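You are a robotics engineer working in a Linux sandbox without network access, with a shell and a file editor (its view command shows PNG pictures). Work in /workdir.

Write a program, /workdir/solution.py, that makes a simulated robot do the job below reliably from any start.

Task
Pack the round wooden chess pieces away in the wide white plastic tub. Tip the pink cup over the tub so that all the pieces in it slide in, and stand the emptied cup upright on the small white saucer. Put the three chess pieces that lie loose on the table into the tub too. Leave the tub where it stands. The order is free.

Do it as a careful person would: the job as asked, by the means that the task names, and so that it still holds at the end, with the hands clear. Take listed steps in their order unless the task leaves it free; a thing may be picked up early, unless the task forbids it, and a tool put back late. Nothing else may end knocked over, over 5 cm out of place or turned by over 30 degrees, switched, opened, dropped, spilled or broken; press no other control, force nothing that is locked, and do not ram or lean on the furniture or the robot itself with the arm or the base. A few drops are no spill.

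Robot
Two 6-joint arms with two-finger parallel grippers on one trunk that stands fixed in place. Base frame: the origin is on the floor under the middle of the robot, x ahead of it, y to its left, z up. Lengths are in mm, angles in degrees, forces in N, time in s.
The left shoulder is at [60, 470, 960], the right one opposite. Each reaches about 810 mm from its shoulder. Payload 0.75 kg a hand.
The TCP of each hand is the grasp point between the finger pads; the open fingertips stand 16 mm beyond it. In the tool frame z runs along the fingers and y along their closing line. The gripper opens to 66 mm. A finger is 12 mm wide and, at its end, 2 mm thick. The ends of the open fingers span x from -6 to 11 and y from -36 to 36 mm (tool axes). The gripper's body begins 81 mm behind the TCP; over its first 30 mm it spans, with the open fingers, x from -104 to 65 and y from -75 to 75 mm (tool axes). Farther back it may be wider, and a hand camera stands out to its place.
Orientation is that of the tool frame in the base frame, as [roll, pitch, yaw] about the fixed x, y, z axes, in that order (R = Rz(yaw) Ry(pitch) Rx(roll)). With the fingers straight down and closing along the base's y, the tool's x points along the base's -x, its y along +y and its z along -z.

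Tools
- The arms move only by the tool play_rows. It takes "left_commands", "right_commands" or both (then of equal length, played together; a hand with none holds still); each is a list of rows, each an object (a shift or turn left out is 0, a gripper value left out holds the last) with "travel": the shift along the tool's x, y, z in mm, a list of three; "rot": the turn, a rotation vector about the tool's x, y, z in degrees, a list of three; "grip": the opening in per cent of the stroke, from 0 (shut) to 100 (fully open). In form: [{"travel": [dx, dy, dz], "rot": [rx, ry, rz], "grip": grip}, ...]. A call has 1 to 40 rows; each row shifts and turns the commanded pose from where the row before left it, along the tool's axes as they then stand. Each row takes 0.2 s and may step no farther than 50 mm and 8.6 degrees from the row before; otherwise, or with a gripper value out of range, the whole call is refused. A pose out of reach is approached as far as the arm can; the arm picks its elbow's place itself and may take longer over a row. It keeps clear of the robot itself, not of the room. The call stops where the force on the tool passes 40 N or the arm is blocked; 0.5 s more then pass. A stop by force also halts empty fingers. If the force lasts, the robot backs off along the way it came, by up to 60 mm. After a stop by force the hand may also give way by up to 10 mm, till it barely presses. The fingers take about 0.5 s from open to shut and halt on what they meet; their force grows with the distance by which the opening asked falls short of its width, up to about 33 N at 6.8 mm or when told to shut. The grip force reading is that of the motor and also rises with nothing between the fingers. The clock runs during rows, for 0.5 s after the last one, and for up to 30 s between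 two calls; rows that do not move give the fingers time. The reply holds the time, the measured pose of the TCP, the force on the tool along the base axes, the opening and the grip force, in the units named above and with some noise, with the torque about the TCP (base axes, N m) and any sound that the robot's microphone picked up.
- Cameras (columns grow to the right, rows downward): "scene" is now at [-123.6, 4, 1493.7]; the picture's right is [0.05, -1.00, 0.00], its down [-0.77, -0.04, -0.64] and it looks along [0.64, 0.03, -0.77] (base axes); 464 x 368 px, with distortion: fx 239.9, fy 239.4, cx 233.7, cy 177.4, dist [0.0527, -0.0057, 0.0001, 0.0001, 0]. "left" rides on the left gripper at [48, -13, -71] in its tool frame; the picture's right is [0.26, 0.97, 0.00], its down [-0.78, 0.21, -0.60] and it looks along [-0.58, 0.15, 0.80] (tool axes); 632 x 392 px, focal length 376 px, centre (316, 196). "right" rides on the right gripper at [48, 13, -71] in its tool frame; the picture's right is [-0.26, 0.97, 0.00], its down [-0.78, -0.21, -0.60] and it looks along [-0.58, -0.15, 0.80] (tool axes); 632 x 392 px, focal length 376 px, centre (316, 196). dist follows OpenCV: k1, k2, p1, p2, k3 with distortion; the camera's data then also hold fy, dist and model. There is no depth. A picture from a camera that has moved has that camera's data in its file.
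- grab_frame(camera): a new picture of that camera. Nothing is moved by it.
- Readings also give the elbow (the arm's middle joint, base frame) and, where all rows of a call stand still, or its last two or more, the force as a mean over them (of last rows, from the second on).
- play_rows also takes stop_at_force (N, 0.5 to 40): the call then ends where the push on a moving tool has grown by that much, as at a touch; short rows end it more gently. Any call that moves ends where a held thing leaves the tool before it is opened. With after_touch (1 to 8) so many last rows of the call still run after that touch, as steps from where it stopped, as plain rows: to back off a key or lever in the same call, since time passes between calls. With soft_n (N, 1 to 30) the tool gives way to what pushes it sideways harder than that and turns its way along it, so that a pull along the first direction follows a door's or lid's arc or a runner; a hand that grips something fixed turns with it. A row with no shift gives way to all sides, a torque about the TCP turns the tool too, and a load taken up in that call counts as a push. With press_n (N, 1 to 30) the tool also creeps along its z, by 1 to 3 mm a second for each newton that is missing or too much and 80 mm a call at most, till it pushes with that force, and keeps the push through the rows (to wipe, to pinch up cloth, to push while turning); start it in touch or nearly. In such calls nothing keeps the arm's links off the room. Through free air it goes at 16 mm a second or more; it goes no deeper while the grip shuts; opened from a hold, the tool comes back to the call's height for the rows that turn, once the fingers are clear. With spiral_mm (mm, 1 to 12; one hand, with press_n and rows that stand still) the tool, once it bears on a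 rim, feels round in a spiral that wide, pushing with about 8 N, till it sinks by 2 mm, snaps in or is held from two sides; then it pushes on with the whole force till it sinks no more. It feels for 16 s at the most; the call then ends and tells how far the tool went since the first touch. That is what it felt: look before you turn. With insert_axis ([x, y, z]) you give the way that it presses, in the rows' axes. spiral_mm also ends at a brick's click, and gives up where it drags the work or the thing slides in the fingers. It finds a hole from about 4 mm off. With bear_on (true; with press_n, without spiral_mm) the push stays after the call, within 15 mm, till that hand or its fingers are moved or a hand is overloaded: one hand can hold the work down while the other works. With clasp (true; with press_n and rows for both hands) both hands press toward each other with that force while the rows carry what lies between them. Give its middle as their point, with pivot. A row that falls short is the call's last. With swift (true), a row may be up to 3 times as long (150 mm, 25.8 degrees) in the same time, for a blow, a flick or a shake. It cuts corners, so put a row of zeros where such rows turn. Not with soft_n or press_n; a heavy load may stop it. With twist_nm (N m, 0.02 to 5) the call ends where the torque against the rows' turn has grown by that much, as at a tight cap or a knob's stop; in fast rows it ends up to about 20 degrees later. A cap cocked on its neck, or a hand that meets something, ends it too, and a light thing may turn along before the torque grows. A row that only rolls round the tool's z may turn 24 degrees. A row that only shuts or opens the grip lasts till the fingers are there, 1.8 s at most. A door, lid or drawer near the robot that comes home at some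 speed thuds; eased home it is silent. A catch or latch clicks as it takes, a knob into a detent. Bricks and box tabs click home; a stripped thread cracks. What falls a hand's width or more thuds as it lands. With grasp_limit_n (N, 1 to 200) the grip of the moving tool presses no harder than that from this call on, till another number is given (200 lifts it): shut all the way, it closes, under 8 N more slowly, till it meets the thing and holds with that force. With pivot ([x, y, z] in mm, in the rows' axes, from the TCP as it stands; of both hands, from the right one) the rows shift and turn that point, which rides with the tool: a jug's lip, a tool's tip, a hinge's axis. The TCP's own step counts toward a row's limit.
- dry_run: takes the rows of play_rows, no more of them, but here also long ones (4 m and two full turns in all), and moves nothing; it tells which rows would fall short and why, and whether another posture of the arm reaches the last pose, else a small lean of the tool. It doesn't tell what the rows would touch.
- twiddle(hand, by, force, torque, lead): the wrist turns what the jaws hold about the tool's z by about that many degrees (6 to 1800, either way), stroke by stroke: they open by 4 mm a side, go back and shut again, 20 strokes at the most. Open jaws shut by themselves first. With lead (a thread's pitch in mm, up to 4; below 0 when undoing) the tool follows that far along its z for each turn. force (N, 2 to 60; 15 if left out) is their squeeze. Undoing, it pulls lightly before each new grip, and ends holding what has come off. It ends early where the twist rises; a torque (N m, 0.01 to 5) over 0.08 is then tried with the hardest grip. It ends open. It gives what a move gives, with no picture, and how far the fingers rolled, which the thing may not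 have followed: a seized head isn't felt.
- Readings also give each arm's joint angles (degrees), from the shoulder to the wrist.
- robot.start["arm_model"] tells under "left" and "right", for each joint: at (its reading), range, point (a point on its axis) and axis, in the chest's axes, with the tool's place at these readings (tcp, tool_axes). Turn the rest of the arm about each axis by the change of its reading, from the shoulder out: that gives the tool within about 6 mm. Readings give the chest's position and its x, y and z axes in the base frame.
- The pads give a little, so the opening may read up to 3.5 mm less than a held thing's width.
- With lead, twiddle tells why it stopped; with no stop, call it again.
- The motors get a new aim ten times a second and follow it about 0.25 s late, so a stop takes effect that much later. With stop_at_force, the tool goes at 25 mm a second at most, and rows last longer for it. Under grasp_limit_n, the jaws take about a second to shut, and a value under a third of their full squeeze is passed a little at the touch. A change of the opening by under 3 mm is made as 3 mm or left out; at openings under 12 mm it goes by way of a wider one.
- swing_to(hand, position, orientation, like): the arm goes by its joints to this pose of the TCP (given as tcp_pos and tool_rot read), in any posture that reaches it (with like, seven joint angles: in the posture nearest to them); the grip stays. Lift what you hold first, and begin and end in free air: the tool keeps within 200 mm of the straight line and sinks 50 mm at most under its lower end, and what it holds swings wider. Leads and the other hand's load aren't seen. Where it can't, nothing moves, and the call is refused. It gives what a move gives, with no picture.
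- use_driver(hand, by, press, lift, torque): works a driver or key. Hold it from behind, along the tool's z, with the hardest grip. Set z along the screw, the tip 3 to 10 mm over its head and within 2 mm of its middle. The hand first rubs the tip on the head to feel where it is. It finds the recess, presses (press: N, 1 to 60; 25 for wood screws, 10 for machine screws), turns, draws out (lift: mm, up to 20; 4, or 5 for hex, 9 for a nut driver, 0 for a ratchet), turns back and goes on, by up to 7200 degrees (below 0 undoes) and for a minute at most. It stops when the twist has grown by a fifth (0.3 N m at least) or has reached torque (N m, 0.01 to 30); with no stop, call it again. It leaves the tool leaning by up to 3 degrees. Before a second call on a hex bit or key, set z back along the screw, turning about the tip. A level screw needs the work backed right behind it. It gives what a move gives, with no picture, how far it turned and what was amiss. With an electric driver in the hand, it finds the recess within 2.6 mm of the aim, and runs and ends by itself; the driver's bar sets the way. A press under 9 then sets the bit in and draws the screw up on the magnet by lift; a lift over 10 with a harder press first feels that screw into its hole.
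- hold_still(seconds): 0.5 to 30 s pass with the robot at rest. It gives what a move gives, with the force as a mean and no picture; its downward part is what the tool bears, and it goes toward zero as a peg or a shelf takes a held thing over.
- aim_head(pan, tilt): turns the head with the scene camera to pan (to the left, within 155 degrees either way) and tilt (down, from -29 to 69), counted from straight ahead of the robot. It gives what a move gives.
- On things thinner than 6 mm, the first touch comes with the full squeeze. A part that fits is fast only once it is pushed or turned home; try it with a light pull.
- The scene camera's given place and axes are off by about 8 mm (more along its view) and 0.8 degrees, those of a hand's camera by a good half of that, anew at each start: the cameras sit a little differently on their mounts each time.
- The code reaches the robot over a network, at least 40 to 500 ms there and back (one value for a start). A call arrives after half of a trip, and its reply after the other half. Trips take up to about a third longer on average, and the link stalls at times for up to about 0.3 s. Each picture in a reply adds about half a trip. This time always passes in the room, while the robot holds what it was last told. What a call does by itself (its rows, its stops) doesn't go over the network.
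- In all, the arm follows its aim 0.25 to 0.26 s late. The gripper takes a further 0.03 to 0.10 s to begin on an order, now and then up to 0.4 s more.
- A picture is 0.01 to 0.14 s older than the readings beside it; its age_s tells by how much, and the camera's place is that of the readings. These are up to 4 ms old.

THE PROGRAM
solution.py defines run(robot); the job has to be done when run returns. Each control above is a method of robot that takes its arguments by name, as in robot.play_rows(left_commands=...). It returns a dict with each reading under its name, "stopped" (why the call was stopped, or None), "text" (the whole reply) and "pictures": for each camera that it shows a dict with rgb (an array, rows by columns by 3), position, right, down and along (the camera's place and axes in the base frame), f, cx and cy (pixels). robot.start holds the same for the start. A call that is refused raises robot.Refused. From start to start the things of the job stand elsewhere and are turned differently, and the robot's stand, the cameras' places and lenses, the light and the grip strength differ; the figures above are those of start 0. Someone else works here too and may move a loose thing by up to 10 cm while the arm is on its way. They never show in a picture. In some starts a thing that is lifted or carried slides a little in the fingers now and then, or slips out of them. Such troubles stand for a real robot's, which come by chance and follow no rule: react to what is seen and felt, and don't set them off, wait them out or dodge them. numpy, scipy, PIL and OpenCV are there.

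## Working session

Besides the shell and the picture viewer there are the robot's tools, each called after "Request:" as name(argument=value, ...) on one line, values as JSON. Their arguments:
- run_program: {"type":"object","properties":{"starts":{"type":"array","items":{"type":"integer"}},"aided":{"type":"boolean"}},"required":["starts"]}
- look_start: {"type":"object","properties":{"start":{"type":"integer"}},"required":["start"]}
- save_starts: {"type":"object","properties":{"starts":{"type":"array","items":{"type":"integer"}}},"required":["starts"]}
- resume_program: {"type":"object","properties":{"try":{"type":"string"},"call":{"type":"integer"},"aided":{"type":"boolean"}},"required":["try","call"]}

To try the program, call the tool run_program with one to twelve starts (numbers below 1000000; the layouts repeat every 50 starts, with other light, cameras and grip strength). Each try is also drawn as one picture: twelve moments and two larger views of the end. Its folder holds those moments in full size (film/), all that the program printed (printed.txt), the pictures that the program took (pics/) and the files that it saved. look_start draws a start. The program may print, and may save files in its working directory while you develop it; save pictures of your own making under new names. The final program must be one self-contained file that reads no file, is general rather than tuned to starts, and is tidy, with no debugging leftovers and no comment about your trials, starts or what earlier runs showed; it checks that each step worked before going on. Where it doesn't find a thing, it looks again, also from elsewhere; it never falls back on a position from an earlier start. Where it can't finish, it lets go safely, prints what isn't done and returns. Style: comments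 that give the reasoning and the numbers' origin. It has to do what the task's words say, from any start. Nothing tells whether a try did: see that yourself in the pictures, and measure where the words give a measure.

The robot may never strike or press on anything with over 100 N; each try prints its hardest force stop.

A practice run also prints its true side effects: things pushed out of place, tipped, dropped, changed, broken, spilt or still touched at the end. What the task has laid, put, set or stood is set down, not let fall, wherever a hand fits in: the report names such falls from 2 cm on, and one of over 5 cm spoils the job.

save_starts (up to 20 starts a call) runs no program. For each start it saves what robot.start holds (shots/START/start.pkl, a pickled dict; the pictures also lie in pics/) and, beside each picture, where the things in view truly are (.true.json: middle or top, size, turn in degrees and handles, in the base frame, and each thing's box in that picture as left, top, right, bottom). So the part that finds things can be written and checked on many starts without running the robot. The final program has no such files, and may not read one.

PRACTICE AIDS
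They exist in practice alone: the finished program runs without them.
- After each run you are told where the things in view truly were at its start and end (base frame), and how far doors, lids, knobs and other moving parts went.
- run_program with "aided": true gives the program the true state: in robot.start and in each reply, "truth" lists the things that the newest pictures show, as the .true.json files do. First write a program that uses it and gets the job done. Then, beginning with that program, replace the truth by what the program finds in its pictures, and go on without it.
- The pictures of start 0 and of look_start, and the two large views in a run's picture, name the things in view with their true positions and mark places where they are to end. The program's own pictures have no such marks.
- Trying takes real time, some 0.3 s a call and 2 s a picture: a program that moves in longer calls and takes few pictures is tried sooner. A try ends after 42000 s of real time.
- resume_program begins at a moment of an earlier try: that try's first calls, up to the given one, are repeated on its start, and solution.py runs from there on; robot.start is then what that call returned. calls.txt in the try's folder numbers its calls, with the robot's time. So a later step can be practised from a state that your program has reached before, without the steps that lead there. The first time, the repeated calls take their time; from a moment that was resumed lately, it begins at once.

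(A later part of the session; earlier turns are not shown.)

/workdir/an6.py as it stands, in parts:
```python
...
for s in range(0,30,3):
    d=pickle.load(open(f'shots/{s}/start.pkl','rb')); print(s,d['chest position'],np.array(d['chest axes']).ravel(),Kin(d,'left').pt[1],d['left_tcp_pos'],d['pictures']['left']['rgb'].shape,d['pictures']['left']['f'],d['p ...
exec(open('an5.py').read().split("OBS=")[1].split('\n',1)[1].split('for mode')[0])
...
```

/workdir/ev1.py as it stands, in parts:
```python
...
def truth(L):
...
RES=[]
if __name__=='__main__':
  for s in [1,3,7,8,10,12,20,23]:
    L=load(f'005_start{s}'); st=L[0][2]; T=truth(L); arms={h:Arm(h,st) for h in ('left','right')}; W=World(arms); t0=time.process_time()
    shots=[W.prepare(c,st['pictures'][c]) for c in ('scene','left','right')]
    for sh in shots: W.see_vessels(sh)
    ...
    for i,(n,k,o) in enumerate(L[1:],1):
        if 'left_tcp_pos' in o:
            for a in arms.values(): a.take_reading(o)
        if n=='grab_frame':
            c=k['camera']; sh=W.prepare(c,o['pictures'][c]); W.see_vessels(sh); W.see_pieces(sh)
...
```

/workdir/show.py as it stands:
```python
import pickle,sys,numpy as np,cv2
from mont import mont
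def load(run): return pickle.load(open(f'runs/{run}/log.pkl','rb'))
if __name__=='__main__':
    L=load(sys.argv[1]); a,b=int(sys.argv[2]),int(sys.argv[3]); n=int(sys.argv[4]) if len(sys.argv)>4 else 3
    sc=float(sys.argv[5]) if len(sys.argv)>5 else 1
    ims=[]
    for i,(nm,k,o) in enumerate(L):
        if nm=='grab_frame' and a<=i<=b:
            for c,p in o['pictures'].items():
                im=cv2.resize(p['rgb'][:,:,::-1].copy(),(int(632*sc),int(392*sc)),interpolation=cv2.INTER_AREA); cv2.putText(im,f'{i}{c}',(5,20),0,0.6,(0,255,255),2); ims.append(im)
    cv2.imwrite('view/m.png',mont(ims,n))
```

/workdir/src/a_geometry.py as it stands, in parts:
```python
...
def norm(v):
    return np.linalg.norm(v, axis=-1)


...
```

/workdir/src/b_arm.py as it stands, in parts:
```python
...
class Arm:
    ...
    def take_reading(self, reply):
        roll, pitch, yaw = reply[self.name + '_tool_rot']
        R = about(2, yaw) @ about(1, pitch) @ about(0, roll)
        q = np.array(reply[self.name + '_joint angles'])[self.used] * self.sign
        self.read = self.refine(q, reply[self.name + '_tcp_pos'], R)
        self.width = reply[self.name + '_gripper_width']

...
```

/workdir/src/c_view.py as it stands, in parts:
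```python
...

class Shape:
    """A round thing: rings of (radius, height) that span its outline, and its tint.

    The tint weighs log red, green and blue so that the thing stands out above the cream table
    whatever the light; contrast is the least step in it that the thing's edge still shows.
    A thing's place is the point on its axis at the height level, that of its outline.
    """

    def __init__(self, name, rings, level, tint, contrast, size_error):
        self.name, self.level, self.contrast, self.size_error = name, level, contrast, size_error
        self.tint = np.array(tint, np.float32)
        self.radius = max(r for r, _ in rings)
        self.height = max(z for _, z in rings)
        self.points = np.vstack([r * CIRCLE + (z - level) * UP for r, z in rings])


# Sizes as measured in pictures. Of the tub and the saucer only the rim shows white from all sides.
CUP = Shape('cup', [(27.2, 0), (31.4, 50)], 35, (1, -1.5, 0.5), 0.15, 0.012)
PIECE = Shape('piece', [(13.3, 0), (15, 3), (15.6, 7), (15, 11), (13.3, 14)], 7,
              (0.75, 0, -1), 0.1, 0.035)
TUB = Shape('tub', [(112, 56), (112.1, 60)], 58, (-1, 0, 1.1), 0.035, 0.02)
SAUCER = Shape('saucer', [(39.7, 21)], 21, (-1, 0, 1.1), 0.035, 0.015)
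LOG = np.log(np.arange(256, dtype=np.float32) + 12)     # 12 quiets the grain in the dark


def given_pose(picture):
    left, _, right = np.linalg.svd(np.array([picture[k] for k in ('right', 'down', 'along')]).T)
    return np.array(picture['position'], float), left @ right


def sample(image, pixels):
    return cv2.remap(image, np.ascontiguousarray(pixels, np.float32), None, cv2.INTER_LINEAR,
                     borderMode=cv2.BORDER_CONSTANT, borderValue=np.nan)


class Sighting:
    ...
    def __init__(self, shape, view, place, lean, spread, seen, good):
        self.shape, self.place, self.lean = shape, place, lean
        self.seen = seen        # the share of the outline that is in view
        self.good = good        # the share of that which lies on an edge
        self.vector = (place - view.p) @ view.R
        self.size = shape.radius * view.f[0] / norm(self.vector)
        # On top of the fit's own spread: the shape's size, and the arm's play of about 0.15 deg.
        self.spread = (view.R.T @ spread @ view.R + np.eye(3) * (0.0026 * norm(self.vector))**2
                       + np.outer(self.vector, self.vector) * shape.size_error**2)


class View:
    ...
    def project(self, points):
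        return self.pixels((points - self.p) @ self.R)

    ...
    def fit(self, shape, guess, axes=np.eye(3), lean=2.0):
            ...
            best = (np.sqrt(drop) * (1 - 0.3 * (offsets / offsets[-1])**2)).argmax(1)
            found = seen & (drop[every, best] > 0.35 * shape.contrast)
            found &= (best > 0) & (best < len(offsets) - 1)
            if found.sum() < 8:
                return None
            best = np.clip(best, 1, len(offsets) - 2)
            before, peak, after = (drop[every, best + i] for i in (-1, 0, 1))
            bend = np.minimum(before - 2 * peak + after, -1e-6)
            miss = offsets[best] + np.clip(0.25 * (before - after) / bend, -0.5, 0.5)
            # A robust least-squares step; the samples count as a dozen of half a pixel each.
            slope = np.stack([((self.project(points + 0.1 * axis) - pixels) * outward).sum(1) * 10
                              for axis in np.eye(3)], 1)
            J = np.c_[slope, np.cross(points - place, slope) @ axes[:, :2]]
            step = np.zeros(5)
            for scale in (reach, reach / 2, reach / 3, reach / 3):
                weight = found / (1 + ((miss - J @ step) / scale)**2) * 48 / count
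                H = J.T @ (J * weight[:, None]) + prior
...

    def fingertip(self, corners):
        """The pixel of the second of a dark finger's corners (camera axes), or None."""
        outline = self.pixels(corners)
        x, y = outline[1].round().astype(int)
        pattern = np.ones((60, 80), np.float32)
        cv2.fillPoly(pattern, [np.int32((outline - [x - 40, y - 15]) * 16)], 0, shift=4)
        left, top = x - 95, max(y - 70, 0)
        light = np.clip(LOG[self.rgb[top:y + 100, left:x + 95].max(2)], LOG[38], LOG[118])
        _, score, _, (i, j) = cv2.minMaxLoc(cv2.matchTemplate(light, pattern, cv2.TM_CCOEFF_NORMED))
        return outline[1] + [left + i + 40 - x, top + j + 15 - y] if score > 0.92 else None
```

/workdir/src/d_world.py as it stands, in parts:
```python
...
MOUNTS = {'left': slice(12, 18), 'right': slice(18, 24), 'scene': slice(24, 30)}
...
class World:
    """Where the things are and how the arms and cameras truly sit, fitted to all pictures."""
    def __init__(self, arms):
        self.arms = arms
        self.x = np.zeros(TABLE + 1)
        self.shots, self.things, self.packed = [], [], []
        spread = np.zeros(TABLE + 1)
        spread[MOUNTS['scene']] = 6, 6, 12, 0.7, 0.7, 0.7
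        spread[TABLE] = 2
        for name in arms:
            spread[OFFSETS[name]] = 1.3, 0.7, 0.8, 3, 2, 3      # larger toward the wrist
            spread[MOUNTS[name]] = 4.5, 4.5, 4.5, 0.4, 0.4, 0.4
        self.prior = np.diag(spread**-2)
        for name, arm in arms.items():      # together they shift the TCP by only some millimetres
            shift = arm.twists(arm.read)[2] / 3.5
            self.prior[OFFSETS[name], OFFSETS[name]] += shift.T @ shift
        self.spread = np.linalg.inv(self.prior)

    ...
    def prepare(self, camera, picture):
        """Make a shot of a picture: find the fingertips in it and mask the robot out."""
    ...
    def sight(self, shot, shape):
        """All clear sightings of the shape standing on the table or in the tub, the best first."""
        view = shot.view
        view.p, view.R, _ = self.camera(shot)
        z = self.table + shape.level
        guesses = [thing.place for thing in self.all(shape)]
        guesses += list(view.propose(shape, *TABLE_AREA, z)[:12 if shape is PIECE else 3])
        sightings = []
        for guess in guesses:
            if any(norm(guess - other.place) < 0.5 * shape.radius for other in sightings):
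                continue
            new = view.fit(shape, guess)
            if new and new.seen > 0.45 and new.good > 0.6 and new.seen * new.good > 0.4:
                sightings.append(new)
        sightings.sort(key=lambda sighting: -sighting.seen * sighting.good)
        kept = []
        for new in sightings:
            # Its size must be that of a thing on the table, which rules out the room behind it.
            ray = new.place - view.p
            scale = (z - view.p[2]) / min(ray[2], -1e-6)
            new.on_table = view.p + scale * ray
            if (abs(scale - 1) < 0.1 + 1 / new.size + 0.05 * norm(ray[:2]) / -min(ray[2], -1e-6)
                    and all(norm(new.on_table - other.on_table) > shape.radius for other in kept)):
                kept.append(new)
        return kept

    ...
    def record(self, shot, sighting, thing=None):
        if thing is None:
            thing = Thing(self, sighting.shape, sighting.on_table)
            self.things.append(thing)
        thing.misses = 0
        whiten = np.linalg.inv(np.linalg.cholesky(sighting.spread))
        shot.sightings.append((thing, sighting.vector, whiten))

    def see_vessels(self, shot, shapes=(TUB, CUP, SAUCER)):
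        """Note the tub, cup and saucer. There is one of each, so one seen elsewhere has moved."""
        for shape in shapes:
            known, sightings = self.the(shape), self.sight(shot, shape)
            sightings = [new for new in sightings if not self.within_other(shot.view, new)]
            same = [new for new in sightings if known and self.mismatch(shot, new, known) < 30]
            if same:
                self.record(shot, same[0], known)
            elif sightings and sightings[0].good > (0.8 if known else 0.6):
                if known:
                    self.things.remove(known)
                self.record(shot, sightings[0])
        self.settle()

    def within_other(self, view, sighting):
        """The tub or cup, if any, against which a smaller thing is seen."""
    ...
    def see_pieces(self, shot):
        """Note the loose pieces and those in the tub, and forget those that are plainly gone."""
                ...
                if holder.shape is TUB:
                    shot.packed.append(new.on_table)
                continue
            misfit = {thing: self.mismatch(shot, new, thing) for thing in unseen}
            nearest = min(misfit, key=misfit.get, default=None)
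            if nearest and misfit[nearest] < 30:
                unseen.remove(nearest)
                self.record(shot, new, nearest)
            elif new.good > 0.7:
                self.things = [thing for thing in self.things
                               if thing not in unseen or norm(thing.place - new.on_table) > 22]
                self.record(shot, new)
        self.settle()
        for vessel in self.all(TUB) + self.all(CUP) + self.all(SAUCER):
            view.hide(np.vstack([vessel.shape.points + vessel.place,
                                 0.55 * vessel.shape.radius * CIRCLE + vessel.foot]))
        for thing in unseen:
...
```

View /workdir/view/m.png

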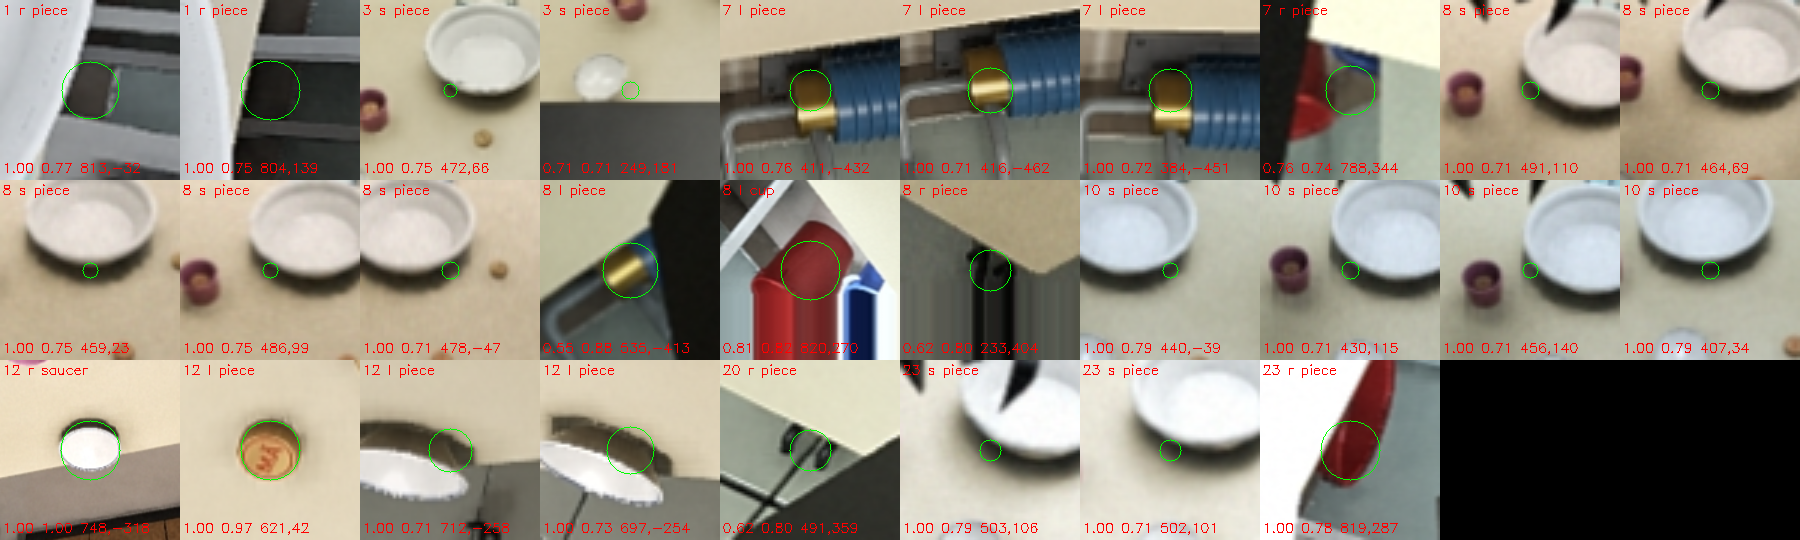

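```bash
cd /workdir && cat > ev3.py <<'E'
exec(open('ev1.py').read().split("if __name__")[0])
import json
def shot_truth(s):
    T={}
    for f in glob.glob(f'shots/{s}/pics/*.true.json')+glob.glob(f'shots/{s}/*.true.json'):
        d=json.load(open(f)); d=d if isinstance(d,list) else d.get('things',d.get('truth'))
        for t in d: T[t['name']]=t
    return [(None,None,{'truth':[dict(name=n,centre=t.get('centre',t.get('middle'))) for n,t in T.items()]})]
def logs():
    for s in [1,3,7,8,10,12,20,23]:
        L=load(f'005_start{s}'); yield s,L,truth(L)
    for s in range(30):
        yield s,[('start',None,pickle.load(open(f'shots/{s}/start.pkl','rb')))],truth(shot_truth(s))
def replay(L,W,arms):
    st=L[0][2]
    shots=[W.prepare(c,st['pictures'][c]) for c in ('scene','left','right')]
    for sh in shots: W.see_vessels(sh)
    for sh in shots: W.see_pieces(sh)
    for i,(n,k,o) in enumerate(L[1:],1):
        if 'left_tcp_pos' in o:
            for a in arms.values(): a.take_reading(o)
        if n=='grab_frame':
            c=k['camera']; sh=W.prepare(c,o['pictures'][c]); W.see_vessels(sh); W.see_pieces(sh)
if __name__=="__main__":
  F=[]
  for s,L,T in logs():
    st=L[0][2]; arms={h:Arm(h,st) for h in ('left','right')}; W=World(arms); sight=W.sight
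    def mysight(shot,shape):
        out=[]
        for new in sight(shot,shape):
            v=shot.view; ds=[norm((c-new.on_table)[:2]) for sh,c in T if sh is shape]
            if not ds: continue
            ok=min(ds)<25+.06*norm(new.vector)
            if ok: out.append(new)
            if W.within_other(v,new): continue
            u=v.project(shape.points+new.place); c=v.project(new.place); h=u[cv2.convexHull(u.astype(np.float32),returnPoints=False).ravel()]
            def col(px):
                m=sample(np.where(v.hidden,np.float32('nan'),np.float32(0)),px[None])[0]; return np.stack([sample(np.ascontiguousarray(v.log[...,k]),px[None])[0] for k in range(3)],1)[np.isfinite(m)]
            I=col(np.vstack([c+(h-c)*k for k in (.3,.6,.8)])); O=col(c+(h-c)*(1+(4+.1*shape.radius+2*shape.radius/new.size+8)/shape.radius))
            if len(O)<3: continue
            i=np.median(I,0); o=np.median(O,0); w=O[:,0]-O[:,2]; g=O@[1,-2,1]
            F.append((shape.name,ok,s,new.size,new.seen,new.good,i[0]-i[2],i@[1,-2,1],i[0],i[0]-o[0],o[0]-o[2],o[0],((w>.01)&(w<.45)&(g<.02)&(O[:,0]>4.6)).mean()))
        return out
    W.sight=mysight; replay(L,W,arms)
  np.set_printoptions(precision=2)
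  print('s size seen good warm mag R dR owarm oR tableshare')
  for n in ('piece','cup','saucer','tub'):
    A=np.array([f[2:] for f in F if f[0]==n and f[1]]); print(n,len(A)); print(np.percentile(A,[0,1,5,50,95,100],axis=0))
    B=np.array([f[2:] for f in F if f[0]==n and not f[1]]); print('false',len(B))
    if len(B)>25: print(np.percentile(B,[0,5,50,95,99,100],axis=0)); B=B[(B[:,4]>.3)&(B[:,-1]>.3)|(B[:,3]>.8)]
    print(B)
    if n=='piece': print('weak true'); print(A[(A[:,4]<.45)|(A[:,3]<.75)])
E
ls shots/0 shots/0/pics; python3 ev3.py
```

```text
shots/0:
pics
start.pkl

shots/0/pics:
000_left.json
000_left.png
000_left.true.json
000_right.json
000_right.png
000_right.true.json
000_scene.json
000_scene.png
000_scene.true.json
s size seen good warm mag R dR owarm oR tableshare
piece 445
[[ 0.    2.66  0.45  0.67  0.   -0.36  4.32 -0.97 -0.    5.01  0.  ]
 [ 0.44  2.92  0.47  0.71  0.08 -0.34  4.68 -0.6   0.    5.16  0.  ]
 [ 1.    3.07  0.58  0.86  0.22 -0.32  4.95 -0.39  0.03  5.23  0.86]
 [10.   12.03  1.    1.    0.58 -0.18  5.25 -0.16  0.17  5.44  1.  ]
 [24.8  18.67  1.    1.    0.88 -0.04  5.51 -0.04  0.25  5.59  1.  ]
 [29.   23.46  1.    1.    1.    0.11  5.59  0.02  0.33  5.59  1.  ]]
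false 134
[[ 0.    2.55  0.55  0.61 -0.24 -0.5   3.48 -1.71 -0.51  3.85  0.  ]
 [ 1.    2.76  0.74  0.62  0.09 -0.27  3.87 -1.39 -0.04  4.66  0.09]
 [10.    3.53  1.    0.67  0.3  -0.15  4.37 -0.95  0.13  5.31  0.64]
 [27.   11.06  1.    0.79  0.79 -0.05  4.88 -0.13  0.3   5.55  0.97]
 [29.   13.31  1.    0.8   1.05  0.87  5.14  0.58  0.33  5.59  1.  ]
 [29.   13.76  1.    0.88  1.12  1.11  5.27  0.91  0.67  5.59  1.  ]]
[[ 1.   12.29  1.    0.61  0.32 -0.12  4.52 -0.53  0.23  5.05  0.67]
 [ 3.    2.55  1.    0.67  0.37 -0.21  4.26 -0.89  0.26  5.15  0.88]
 [ 3.    2.76  1.    0.67  0.33 -0.21  4.37 -0.92  0.21  5.29  0.89]
 [ 3.    2.66  1.    0.75  0.37 -0.22  4.33 -0.91  0.25  5.24  0.89]
 [ 3.    2.88  1.    0.67  0.37 -0.23  4.36 -0.95  0.19  5.31  0.89]
 [ 3.    7.95  1.    0.65  0.65 -0.26  4.65 -0.44  0.22  5.09  0.57]
 [ 3.    7.69  1.    0.63  0.58  0.16  4.69 -0.43  0.11  5.12  0.82]
 [ 3.   10.63  1.    0.65  0.54  0.15  4.77 -0.33  0.16  5.1   0.64]
 [ 7.    7.04  1.    0.67  0.33 -0.08  4.71 -0.32  0.09  5.03  0.96]
 [ 8.    3.11  1.    0.71  0.33 -0.1   4.31 -0.95  0.27  5.26  0.89]
 [ 8.    3.13  1.    0.71  0.36 -0.12  4.17 -0.94  0.32  5.11  0.79]
 [ 8.    2.94  1.    0.62  0.39 -0.17  4.03 -1.11  0.31  5.14  0.73]
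 [ 8.    2.88  1.    0.75  0.44 -0.18  3.98 -1.18  0.27  5.17  0.73]
 [ 8.    2.9   1.    0.75  0.35 -0.07  4.2  -1.04  0.29  5.24  0.86]
 [ 8.    9.5   0.55  0.88  0.8  -0.5   4.69 -0.6   0.18  5.29  0.52]
 [10.   10.    1.    0.66  1.09  0.92  4.76 -0.55  0.31  5.31  0.46]
 [10.    7.67  1.    0.63  0.88  0.78  4.74 -0.67  0.34  5.41  0.52]
 [12.    7.39  1.    0.67  0.35 -0.12  4.47 -0.92  0.19  5.4   0.88]
 [12.    8.22  1.    0.73  0.39 -0.14  4.48 -0.96  0.18  5.45  0.98]
 [12.    8.31  1.    0.62  0.9  -0.12  4.33 -0.03  0.67  4.35  0.3 ]
 [20.    3.45  1.    0.62  0.3  -0.18  4.44 -1.13  0.11  5.57  0.57]
 [23.    9.19  1.    0.66  0.53 -0.3   5.04  0.11 -0.14  4.94  0.38]
 [ 0.    3.92  1.    0.67  0.44 -0.19  4.51 -1.02  0.25  5.53  0.73]
 [ 0.    4.15  1.    0.62  0.51 -0.18  4.15 -1.39  0.24  5.54  0.55]
 [ 3.    2.55  1.    0.67  0.37 -0.21  4.26 -0.89  0.26  5.15  0.88]
 [ 3.    2.76  1.    0.67  0.33 -0.21  4.37 -0.92  0.21  5.29  0.89]
 [ 4.    3.03  1.    0.67  0.33 -0.14  4.48 -0.63  0.27  5.11  1.  ]
 [ 4.    3.23  1.    0.62  0.35 -0.16  3.85 -1.39  0.23  5.24  0.8 ]
 [ 8.    3.11  1.    0.71  0.33 -0.1   4.31 -0.95  0.27  5.26  0.89]
 [ 8.    3.13  1.    0.71  0.36 -0.12  4.17 -0.94  0.32  5.11  0.79]
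 [ 8.    2.94  1.    0.62  0.39 -0.17  4.03 -1.11  0.31  5.14  0.73]
 [ 9.    3.09  1.    0.75  0.4  -0.14  4.61 -0.92  0.2   5.53  0.75]
 [ 9.    2.91  1.    0.67  0.36 -0.13  4.74 -0.78  0.21  5.52  0.68]
 [ 9.    3.06  1.    0.62  0.37 -0.15  4.63 -0.89  0.21  5.52  0.71]
 [11.    2.64  1.    0.67  0.41 -0.12  4.86 -0.73  0.19  5.59  0.77]
 [11.    2.81  1.    0.62  0.47 -0.16  4.57 -1.01  0.22  5.58  0.73]
 [11.    2.66  1.    0.62  0.42 -0.17  4.78 -0.8   0.19  5.59  0.7 ]
 [15.    2.99  1.    0.71  0.34 -0.13  4.84 -0.7   0.16  5.54  0.96]
 [15.    2.9   1.    0.62  0.32 -0.13  4.74 -0.76  0.16  5.5   0.93]
 [16.    3.12  1.    0.71  0.5  -0.17  4.71 -0.85  0.28  5.55  0.88]
 [16.    3.28  1.    0.62  0.56 -0.18  4.45 -1.09  0.28  5.54  0.8 ]
 [16.    3.04  1.    0.62  0.47 -0.15  4.88 -0.68  0.27  5.57  0.89]
 [17.    4.27  1.    0.62  0.32 -0.2   4.17 -1.31  0.15  5.48  0.59]
 [19.    3.37  1.    0.67  0.35 -0.18  4.48 -0.88  0.23  5.36  0.91]
 [19.    3.5   1.    0.62  0.36 -0.21  4.15 -1.23  0.2   5.38  0.82]
 [19.    3.52  1.    0.62  0.4  -0.22  4.21 -1.18  0.2   5.39  0.8 ]
 [19.    3.35  1.    0.62  0.38 -0.21  4.3  -1.05  0.22  5.35  0.86]
 [21.    3.27  1.    0.62  0.35 -0.2   4.2  -1.12  0.11  5.32  0.61]
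 [22.    3.33  1.    0.79  0.36 -0.23  4.02 -1.35  0.21  5.38  0.79]
 [24.    3.6   1.    0.67  0.32 -0.16  4.23 -1.19  0.15  5.42  0.75]
 [25.    2.85  1.    0.62  0.48 -0.27  4.35 -1.09  0.18  5.44  0.68]
 [25.    2.79  1.    0.62  0.4  -0.22  4.52 -0.93  0.18  5.45  0.79]
 [25.    3.    1.    0.62  0.44 -0.25  4.38 -1.06  0.18  5.44  0.7 ]
 [25.    2.73  1.    0.62  0.38 -0.24  4.55 -0.88  0.18  5.44  0.91]
 [25.    2.81  1.    0.62  0.42 -0.24  4.46 -0.98  0.19  5.44  0.84]
 [26.    3.65  1.    0.67  0.44 -0.11  4.28 -1.15  0.28  5.43  0.7 ]
 [26.    3.73  1.    0.62  0.46 -0.11  4.26 -1.18  0.29  5.45  0.71]
 [29.    3.66  1.    0.67  0.3  -0.1   4.25 -1.19  0.14  5.44  0.59]]
weak true
[[ 1.    3.6   1.   ...  0.02  5.48  0.95]
 [ 1.    3.02  1.   ...  0.03  5.49  1.  ]
 [ 1.    3.74  1.   ...  0.02  5.47  0.75]
 ...
 [27.   11.69  1.   ...  0.02  5.49  1.  ]
 [28.    3.45  0.54 ...  0.1   5.41  1.  ]
 [29.    3.71  1.   ...  0.11  5.48  1.  ]]
cup 202
[[ 0.    5.12  0.45  0.65  0.11  0.2   4.42 -0.8   0.03  4.98  0.57]
 [ 1.    5.42  0.47  0.85  0.12  0.22  4.49 -0.73  0.03  5.05  0.6 ]
 [ 1.    5.93  0.58  0.93  0.23  0.29  4.64 -0.67  0.05  5.19  0.76]
 [10.   28.38  1.    1.    0.43  0.46  5.01 -0.43  0.17  5.43  1.  ]
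 [23.95 42.53  1.    1.    0.6   0.6   5.28 -0.28  0.24  5.58  1.  ]
 [29.   49.15  1.    1.    0.67  0.68  5.36  0.19  0.31  5.59  1.  ]]
false 10
[[ 1.   20.27  1.    0.62  1.03  1.02  4.37 -0.19 -0.01  4.56  0.46]
 [ 8.   18.94  0.81  0.82  0.85  0.82  4.91 -0.61  0.07  5.52  0.76]
 [10.   18.07  1.    0.66  0.95  0.78  4.96 -0.5   0.16  5.45  0.44]
 [20.   17.09  1.    0.69  1.18  0.93  4.67 -0.04  0.32  4.71  0.46]
 [20.   19.72  0.71  0.73  1.15  0.94  4.84 -0.64  0.17  5.49  0.83]
 [20.   17.73  1.    0.77  1.1   0.94  4.74 -0.05  0.06  4.78  0.56]
 [20.   18.28  1.    0.7   1.09  0.91  4.71 -0.07  0.21  4.79  0.46]
 [23.   18.28  0.76  0.62  0.96  0.9   4.67 -0.91  0.06  5.59  1.  ]
 [ 4.   15.86  1.    0.76  1.17  0.96  4.7  -0.08  0.15  4.77  0.24]
 [27.   16.18  1.    0.65  1.05  0.95  4.49  0.33 -0.32  4.16  0.42]]
saucer 124
[[ 0.    7.67  0.47  0.8  -0.09 -0.1   5.01 -0.11  0.01  4.56  0.35]
 [ 1.    7.77  0.48  0.96 -0.08 -0.1   5.08 -0.03  0.02  4.65  0.47]
 [ 1.    8.57  0.5   0.99 -0.05 -0.09  5.23 -0.02  0.04  5.11  0.71]
 [10.   32.88  0.79  1.    0.03 -0.02  5.47  0.04  0.18  5.39  1.  ]
 [23.85 52.18  1.    1.    0.11  0.    5.59  0.34  0.28  5.58  1.  ]
 [29.   59.9   1.    1.    0.19  0.02  5.59  0.94  0.74  5.59  1.  ]]
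false 18
[[ 1.   28.45  1.    0.62 -0.01 -0.06  4.92  0.01 -0.01  4.91  0.37]
 [ 1.   26.27  1.    0.65 -0.15 -0.01  4.06 -0.57  0.01  4.63  0.38]
 [ 1.   22.82  0.73  0.64 -0.36 -0.15  4.73 -0.63  0.06  5.37  0.61]
 [ 1.   31.91  0.68  0.66 -0.24 -0.14  5.09 -0.25  0.    5.33  0.43]
 [ 7.   32.15  1.    0.67 -0.19 -0.23  4.68 -0.81  0.19  5.49  0.85]
 [ 7.   23.03  0.68  0.65  0.05 -0.05  5.58  0.29  0.05  5.29  0.76]
 [ 7.   28.06  0.78  0.61  0.09 -0.09  5.13 -0.4   0.12  5.54  0.32]
 [ 8.   23.5   0.92  0.67 -0.68 -0.13  3.81 -0.77 -0.07  4.58  0.36]
 [ 8.   26.45  0.76  0.77 -0.17 -0.03  4.42 -0.64 -0.    5.06  0.42]
 [10.   22.1   1.    0.64 -0.58 -0.1   3.89 -0.79 -0.02  4.69  0.38]
 [10.   29.82  0.66  0.74 -0.28 -0.17  4.19 -1.07  0.08  5.26  0.78]
 [10.   22.7   0.71  0.65 -0.   -0.02  5.53  0.57 -0.    4.96  0.39]
 [12.   20.49  1.    0.76  0.07 -0.09  5.    0.16  0.08  4.84  0.67]
 [20.   22.2   0.67  0.67 -0.73 -0.19  4.02 -0.73  0.01  4.75  0.59]
 [23.   25.19  1.    0.63 -0.67 -0.12  4.42 -0.61 -0.08  5.03  0.5 ]
 [14.    7.92  0.58  0.71 -0.13 -0.08  5.21 -0.26 -0.03  5.47  0.33]
 [16.    6.96  0.79  0.63  0.16 -0.09  5.53 -0.03  0.19  5.57  1.  ]
 [18.    6.58  1.    0.71 -0.19 -0.13  5.08 -0.31  0.08  5.39  0.58]]
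tub 205
[[  0.    19.29   0.46   0.69  -0.1   -0.1    5.21  -0.19   0.     4.7    0.24]
 [  0.04  20.46   0.46   0.72  -0.09  -0.1    5.22  -0.08   0.01   4.98   0.51]
 [  1.    22.3    0.48   0.79  -0.05  -0.07   5.26  -0.04   0.05   5.06   0.59]
 [ 10.   100.9    0.76   0.92   0.01  -0.02   5.46   0.05   0.16   5.4    0.83]
 [ 23.   146.09   1.     1.     0.1    0.     5.59   0.29   0.25   5.58   1.  ]
 [ 29.   186.65   1.     1.     0.14   0.03   5.59   0.74   0.33   5.59   1.  ]]
false 2
[[ 7.   73.2   0.72  0.63  0.11 -0.1   4.9  -0.17  0.09  5.07  0.73]
 [20.   62.3   0.71  0.64  0.04 -0.14  5.26 -0.    0.04  5.26  0.94]]
```

```bash
cd /workdir && python3 - <<'E'
import re
f='src/c_view.py'; s=open(f).read()
a=s.index('class Shape:'); b=s.index('LOG = np.log')
s=s[:a]+'''class Shape:
    """A round thing's looks, as measured in pictures.

    rings: the (radius, height) pairs that span its outline.
    level: the height of the point on its axis that counts as its place.
    tint: weights of log red, green and blue that lift it above the cream table in any light.
    contrast: the least step in that tint at its edge.
    warmth, shade: the most by which its log red exceeds its blue, and falls short of the table's.
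    clean: the least share of its outline that lies on an edge.
    size_error: the spread of its fitted size; inset: pixels by which blur moves its edge inward.
    """

    def __init__(self, name, rings, level, tint, contrast, warmth, shade, clean, size_error, inset=0):
        self.name, self.level, self.tint, self.contrast = name, level, np.float32(tint), contrast
        self.warmth, self.shade, self.clean = warmth, shade, clean
        self.size_error, self.inset = size_error, inset
        self.radius = max(r for r, _ in rings)
        self.height = max(z for _, z in rings)
        self.points = np.vstack([r * CIRCLE + (z - level) * UP for r, z in rings])


CUP = Shape('cup', [(27.6, 0), (31.9, 50)], level=35, tint=(1, -1.5, 0.5), contrast=0.15,
            warmth=0.78, shade=0.95, clean=0.8, size_error=0.012, inset=0.55)
PIECE = Shape('piece', [(13.3, 0), (15.2, 3), (15.9, 7), (15.2, 11), (13.3, 14)], level=7,
              tint=(0.75, 0, -1), contrast=0.1, warmth=1.15, shade=0.6, clean=0.78, size_error=0.025)
# Of the tub and the saucer only the rim shows white from all sides.
TUB = Shape('tub', [(112, 55), (112, 60)], level=58, tint=(-1, 0, 1.1), contrast=0.035,
            warmth=0.2, shade=0.3, clean=0.68, size_error=0.015)
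SAUCER = Shape('saucer', [(38.5, 18.5), (39.5, 21)], level=21, tint=(-1, 0, 1.1), contrast=0.035,
               warmth=0.25, shade=0.25, clean=0.8, size_error=0.015)
'''+s[b:]
s=s.replace("miss = offsets[best] + np.clip","miss = shape.inset + offsets[best] + np.clip")
s=s.replace('''    def fingertip(''','''    def colours_fit(self, sighting):
        """Whether it has its shape's colour and lies on something light, unlike shadow or floor."""
        shape, place = sighting.shape, sighting.place
        wide = 1.3 + 8 / shape.radius + 2 / sighting.size
        inside, around = (sample(self.log, self.project(place + ring)[None])[0] for ring in (
            np.vstack([0.3 * shape.points, 0.7 * shape.points]), wide * shape.radius * CIRCLE))
        if not (np.isfinite(inside).any() and np.isfinite(around).any()):
            return False
        red, _, blue = np.nanmedian(inside, 0)
        table = np.nanpercentile(around[:, 0], 70)
        return red - blue < shape.warmth and red > table - shape.shade and table > LOG[75]

    def fingertip(''')
s=s.replace("borderValue=np.nan)","borderValue=(np.nan,) * 3)")
s=s.replace('''        self.spread = (view.R.T @ spread @ view.R + np.eye(3) * (0.0026 * norm(self.vector))**2
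                       + np.outer(self.vector, self.vector) * shape.size_error**2)''','''        across = np.hypot(0.0026 * norm(self.vector), 0.012 * shape.radius)
        self.spread = (view.R.T @ spread @ view.R + np.eye(3) * across**2
                       + np.outer(self.vector, self.vector) * shape.size_error**2)''')
open(f,'w').write(s)
f='src/d_world.py'; s=open(f).read()
s=s.replace("if new and new.seen > 0.45 and new.good > 0.6 and new.seen * new.good > 0.4:","if new and new.seen > 0.45 and new.good > shape.clean and view.colours_fit(new):")
s=s.replace("spread[MOUNTS[name]] = 4.5, 4.5, 4.5,","spread[MOUNTS[name]] = 4, 4, 8,")
s=s.replace('''            elif sightings and sightings[0].good > (0.8 if known else 0.6):
                if known:
                    self.things.remove(known)
                self.record(shot, sightings[0])''','''            elif sightings and not known:
                self.record(shot, sightings[0])
            elif sightings and norm(sightings[0].on_table - known.place) > 0.14 * shape.radius:
                self.things.remove(known)
                self.record(shot, sightings[0])''')
s=s.replace("elif new.good > 0.7:","elif new.seen * new.good > 0.6:")
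open(f,'w').write(s)
E
cat > ev4.py <<'E'
exec(open('ev3.py').read().split('if __name__=="__main__"')[0])
for s,L,T in logs():
    st=L[0][2]; arms={h:Arm(h,st) for h in ('left','right')}; W=World(arms); t0=time.process_time(); replay(L,W,arms)
    print(s,len(T),len(W.things),(len(W.x)-31)//2,err(W,T),'t %.3f'%((time.process_time()-t0)/len(W.shots)))
E
python3 ev4.py
```

```text
1 6 6 7 c5.4 s4.0 p4.0 p2.9 p3.0 t4.4 t 0.082
3 6 6 7 t7.7 c7.3 s6.8 p7.2 p7.3 p7.8 t 0.088
7 6 6 6 t3.2 c4.4 s4.3 p2.3 p2.5 p1.5 t 0.091
8 6 6 6 t2.9 c2.1 s1.6 p0.7 p2.6 p2.4 t 0.083
10 6 6 6 t2.7 c3.8 s3.4 p2.0 p2.2 p1.9 t 0.085
12 6 6 6 t1.7 c1.9 s2.8 p1.7 p1.9 p1.7 t 0.078
20 6 6 6 t5.1 c5.1 p4.9 p4.6 p5.1 s4.7 t 0.081
23 6 6 6 t5.0 c3.6 s2.3 p3.3 p4.5 p4.1 t 0.085
0 6 6 6 t12.7 c10.1 s11.6 p11.9 p14.8 p16.1 t 0.086
1 6 6 6 t7.2 c9.8 s9.7 p6.9 p7.8 p4.9 t 0.073
2 6 6 6 t11.6 c14.6 s13.7 p17.9 p18.4 p14.7 t 0.088
3 6 6 6 t10.0 c7.1 s7.8 p8.3 p7.3 p10.7 t 0.079
4 6 5 5 t11.4 c12.5 s14.5 p12.9 p15.8 t 0.079
5 6 6 6 t15.1 c15.1 s13.3 p12.4 p13.8 p14.5 t 0.081
6 6 6 6 t6.8 c5.1 s5.6 p4.6 p5.8 p5.2 t 0.078
7 6 5 5 t8.0 c7.5 s6.0 p7.9 p13.5 t 0.087
8 6 6 6 t11.3 c12.1 s11.6 p13.2 p12.7 p13.1 t 0.084
9 6 6 6 t5.4 c4.1 s6.4 p3.6 p2.9 p3.3 t 0.072
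10 6 5 5 t5.6 c5.3 s4.4 p3.7 p4.7 t 0.070
11 6 6 6 t6.3 c2.4 s5.3 p8.2 p7.9 p10.0 t 0.081
12 6 6 6 t7.1 c7.6 s8.3 p9.8 p8.2 p8.1 t 0.070
13 6 5 5 t3.2 c6.2 s5.3 p3.6 p3.2 t 0.081
14 6 5 5 c9.7 s6.3 p3.7 p4.2 p2.8 t 0.076
15 6 5 5 t11.4 c6.1 s8.6 p13.7 p9.7 t 0.082
16 6 5 5 t14.8 c13.1 s11.2 p12.3 p13.5 t 0.086
17 6 5 5 t10.6 c10.6 s10.3 p13.1 p12.3 t 0.083
18 6 6 6 t3.3 c3.3 s1.7 p3.0 p0.9 p1.7 t 0.085
19 6 5 5 t3.2 c4.0 s4.0 p7.1 p8.0 t 0.089
20 6 5 5 t8.8 c7.7 p8.0 p10.9 p8.2 t 0.084
21 6 6 6 t11.6 c8.1 s10.2 p9.7 p9.5 p12.7 t 0.078
22 6 6 6 t2.3 c0.9 s2.2 p2.7 p2.8 p7.5 t 0.083
23 6 6 6 t5.4 c5.7 s1.7 p4.4 p4.2 p3.1 t 0.083
24 6 6 6 t5.5 c3.4 s5.3 p5.0 p5.3 p7.5 t 0.075
25 6 6 6 t8.3 c2.6 s3.3 p2.8 p3.3 p4.4 t 0.080
26 6 6 6 t7.6 s4.2 c6.0 p6.3 p8.4 p6.3 t 0.081
27 6 5 5 c14.4 s13.1 p8.1 p7.0 p10.5 t 0.076
28 6 5 5 t21.5 c21.5 s18.7 p19.6 p20.6 t 0.073
29 6 6 6 t1.7 c2.4 s2.4 p2.2 p2.8 p1.8 t 0.070
```

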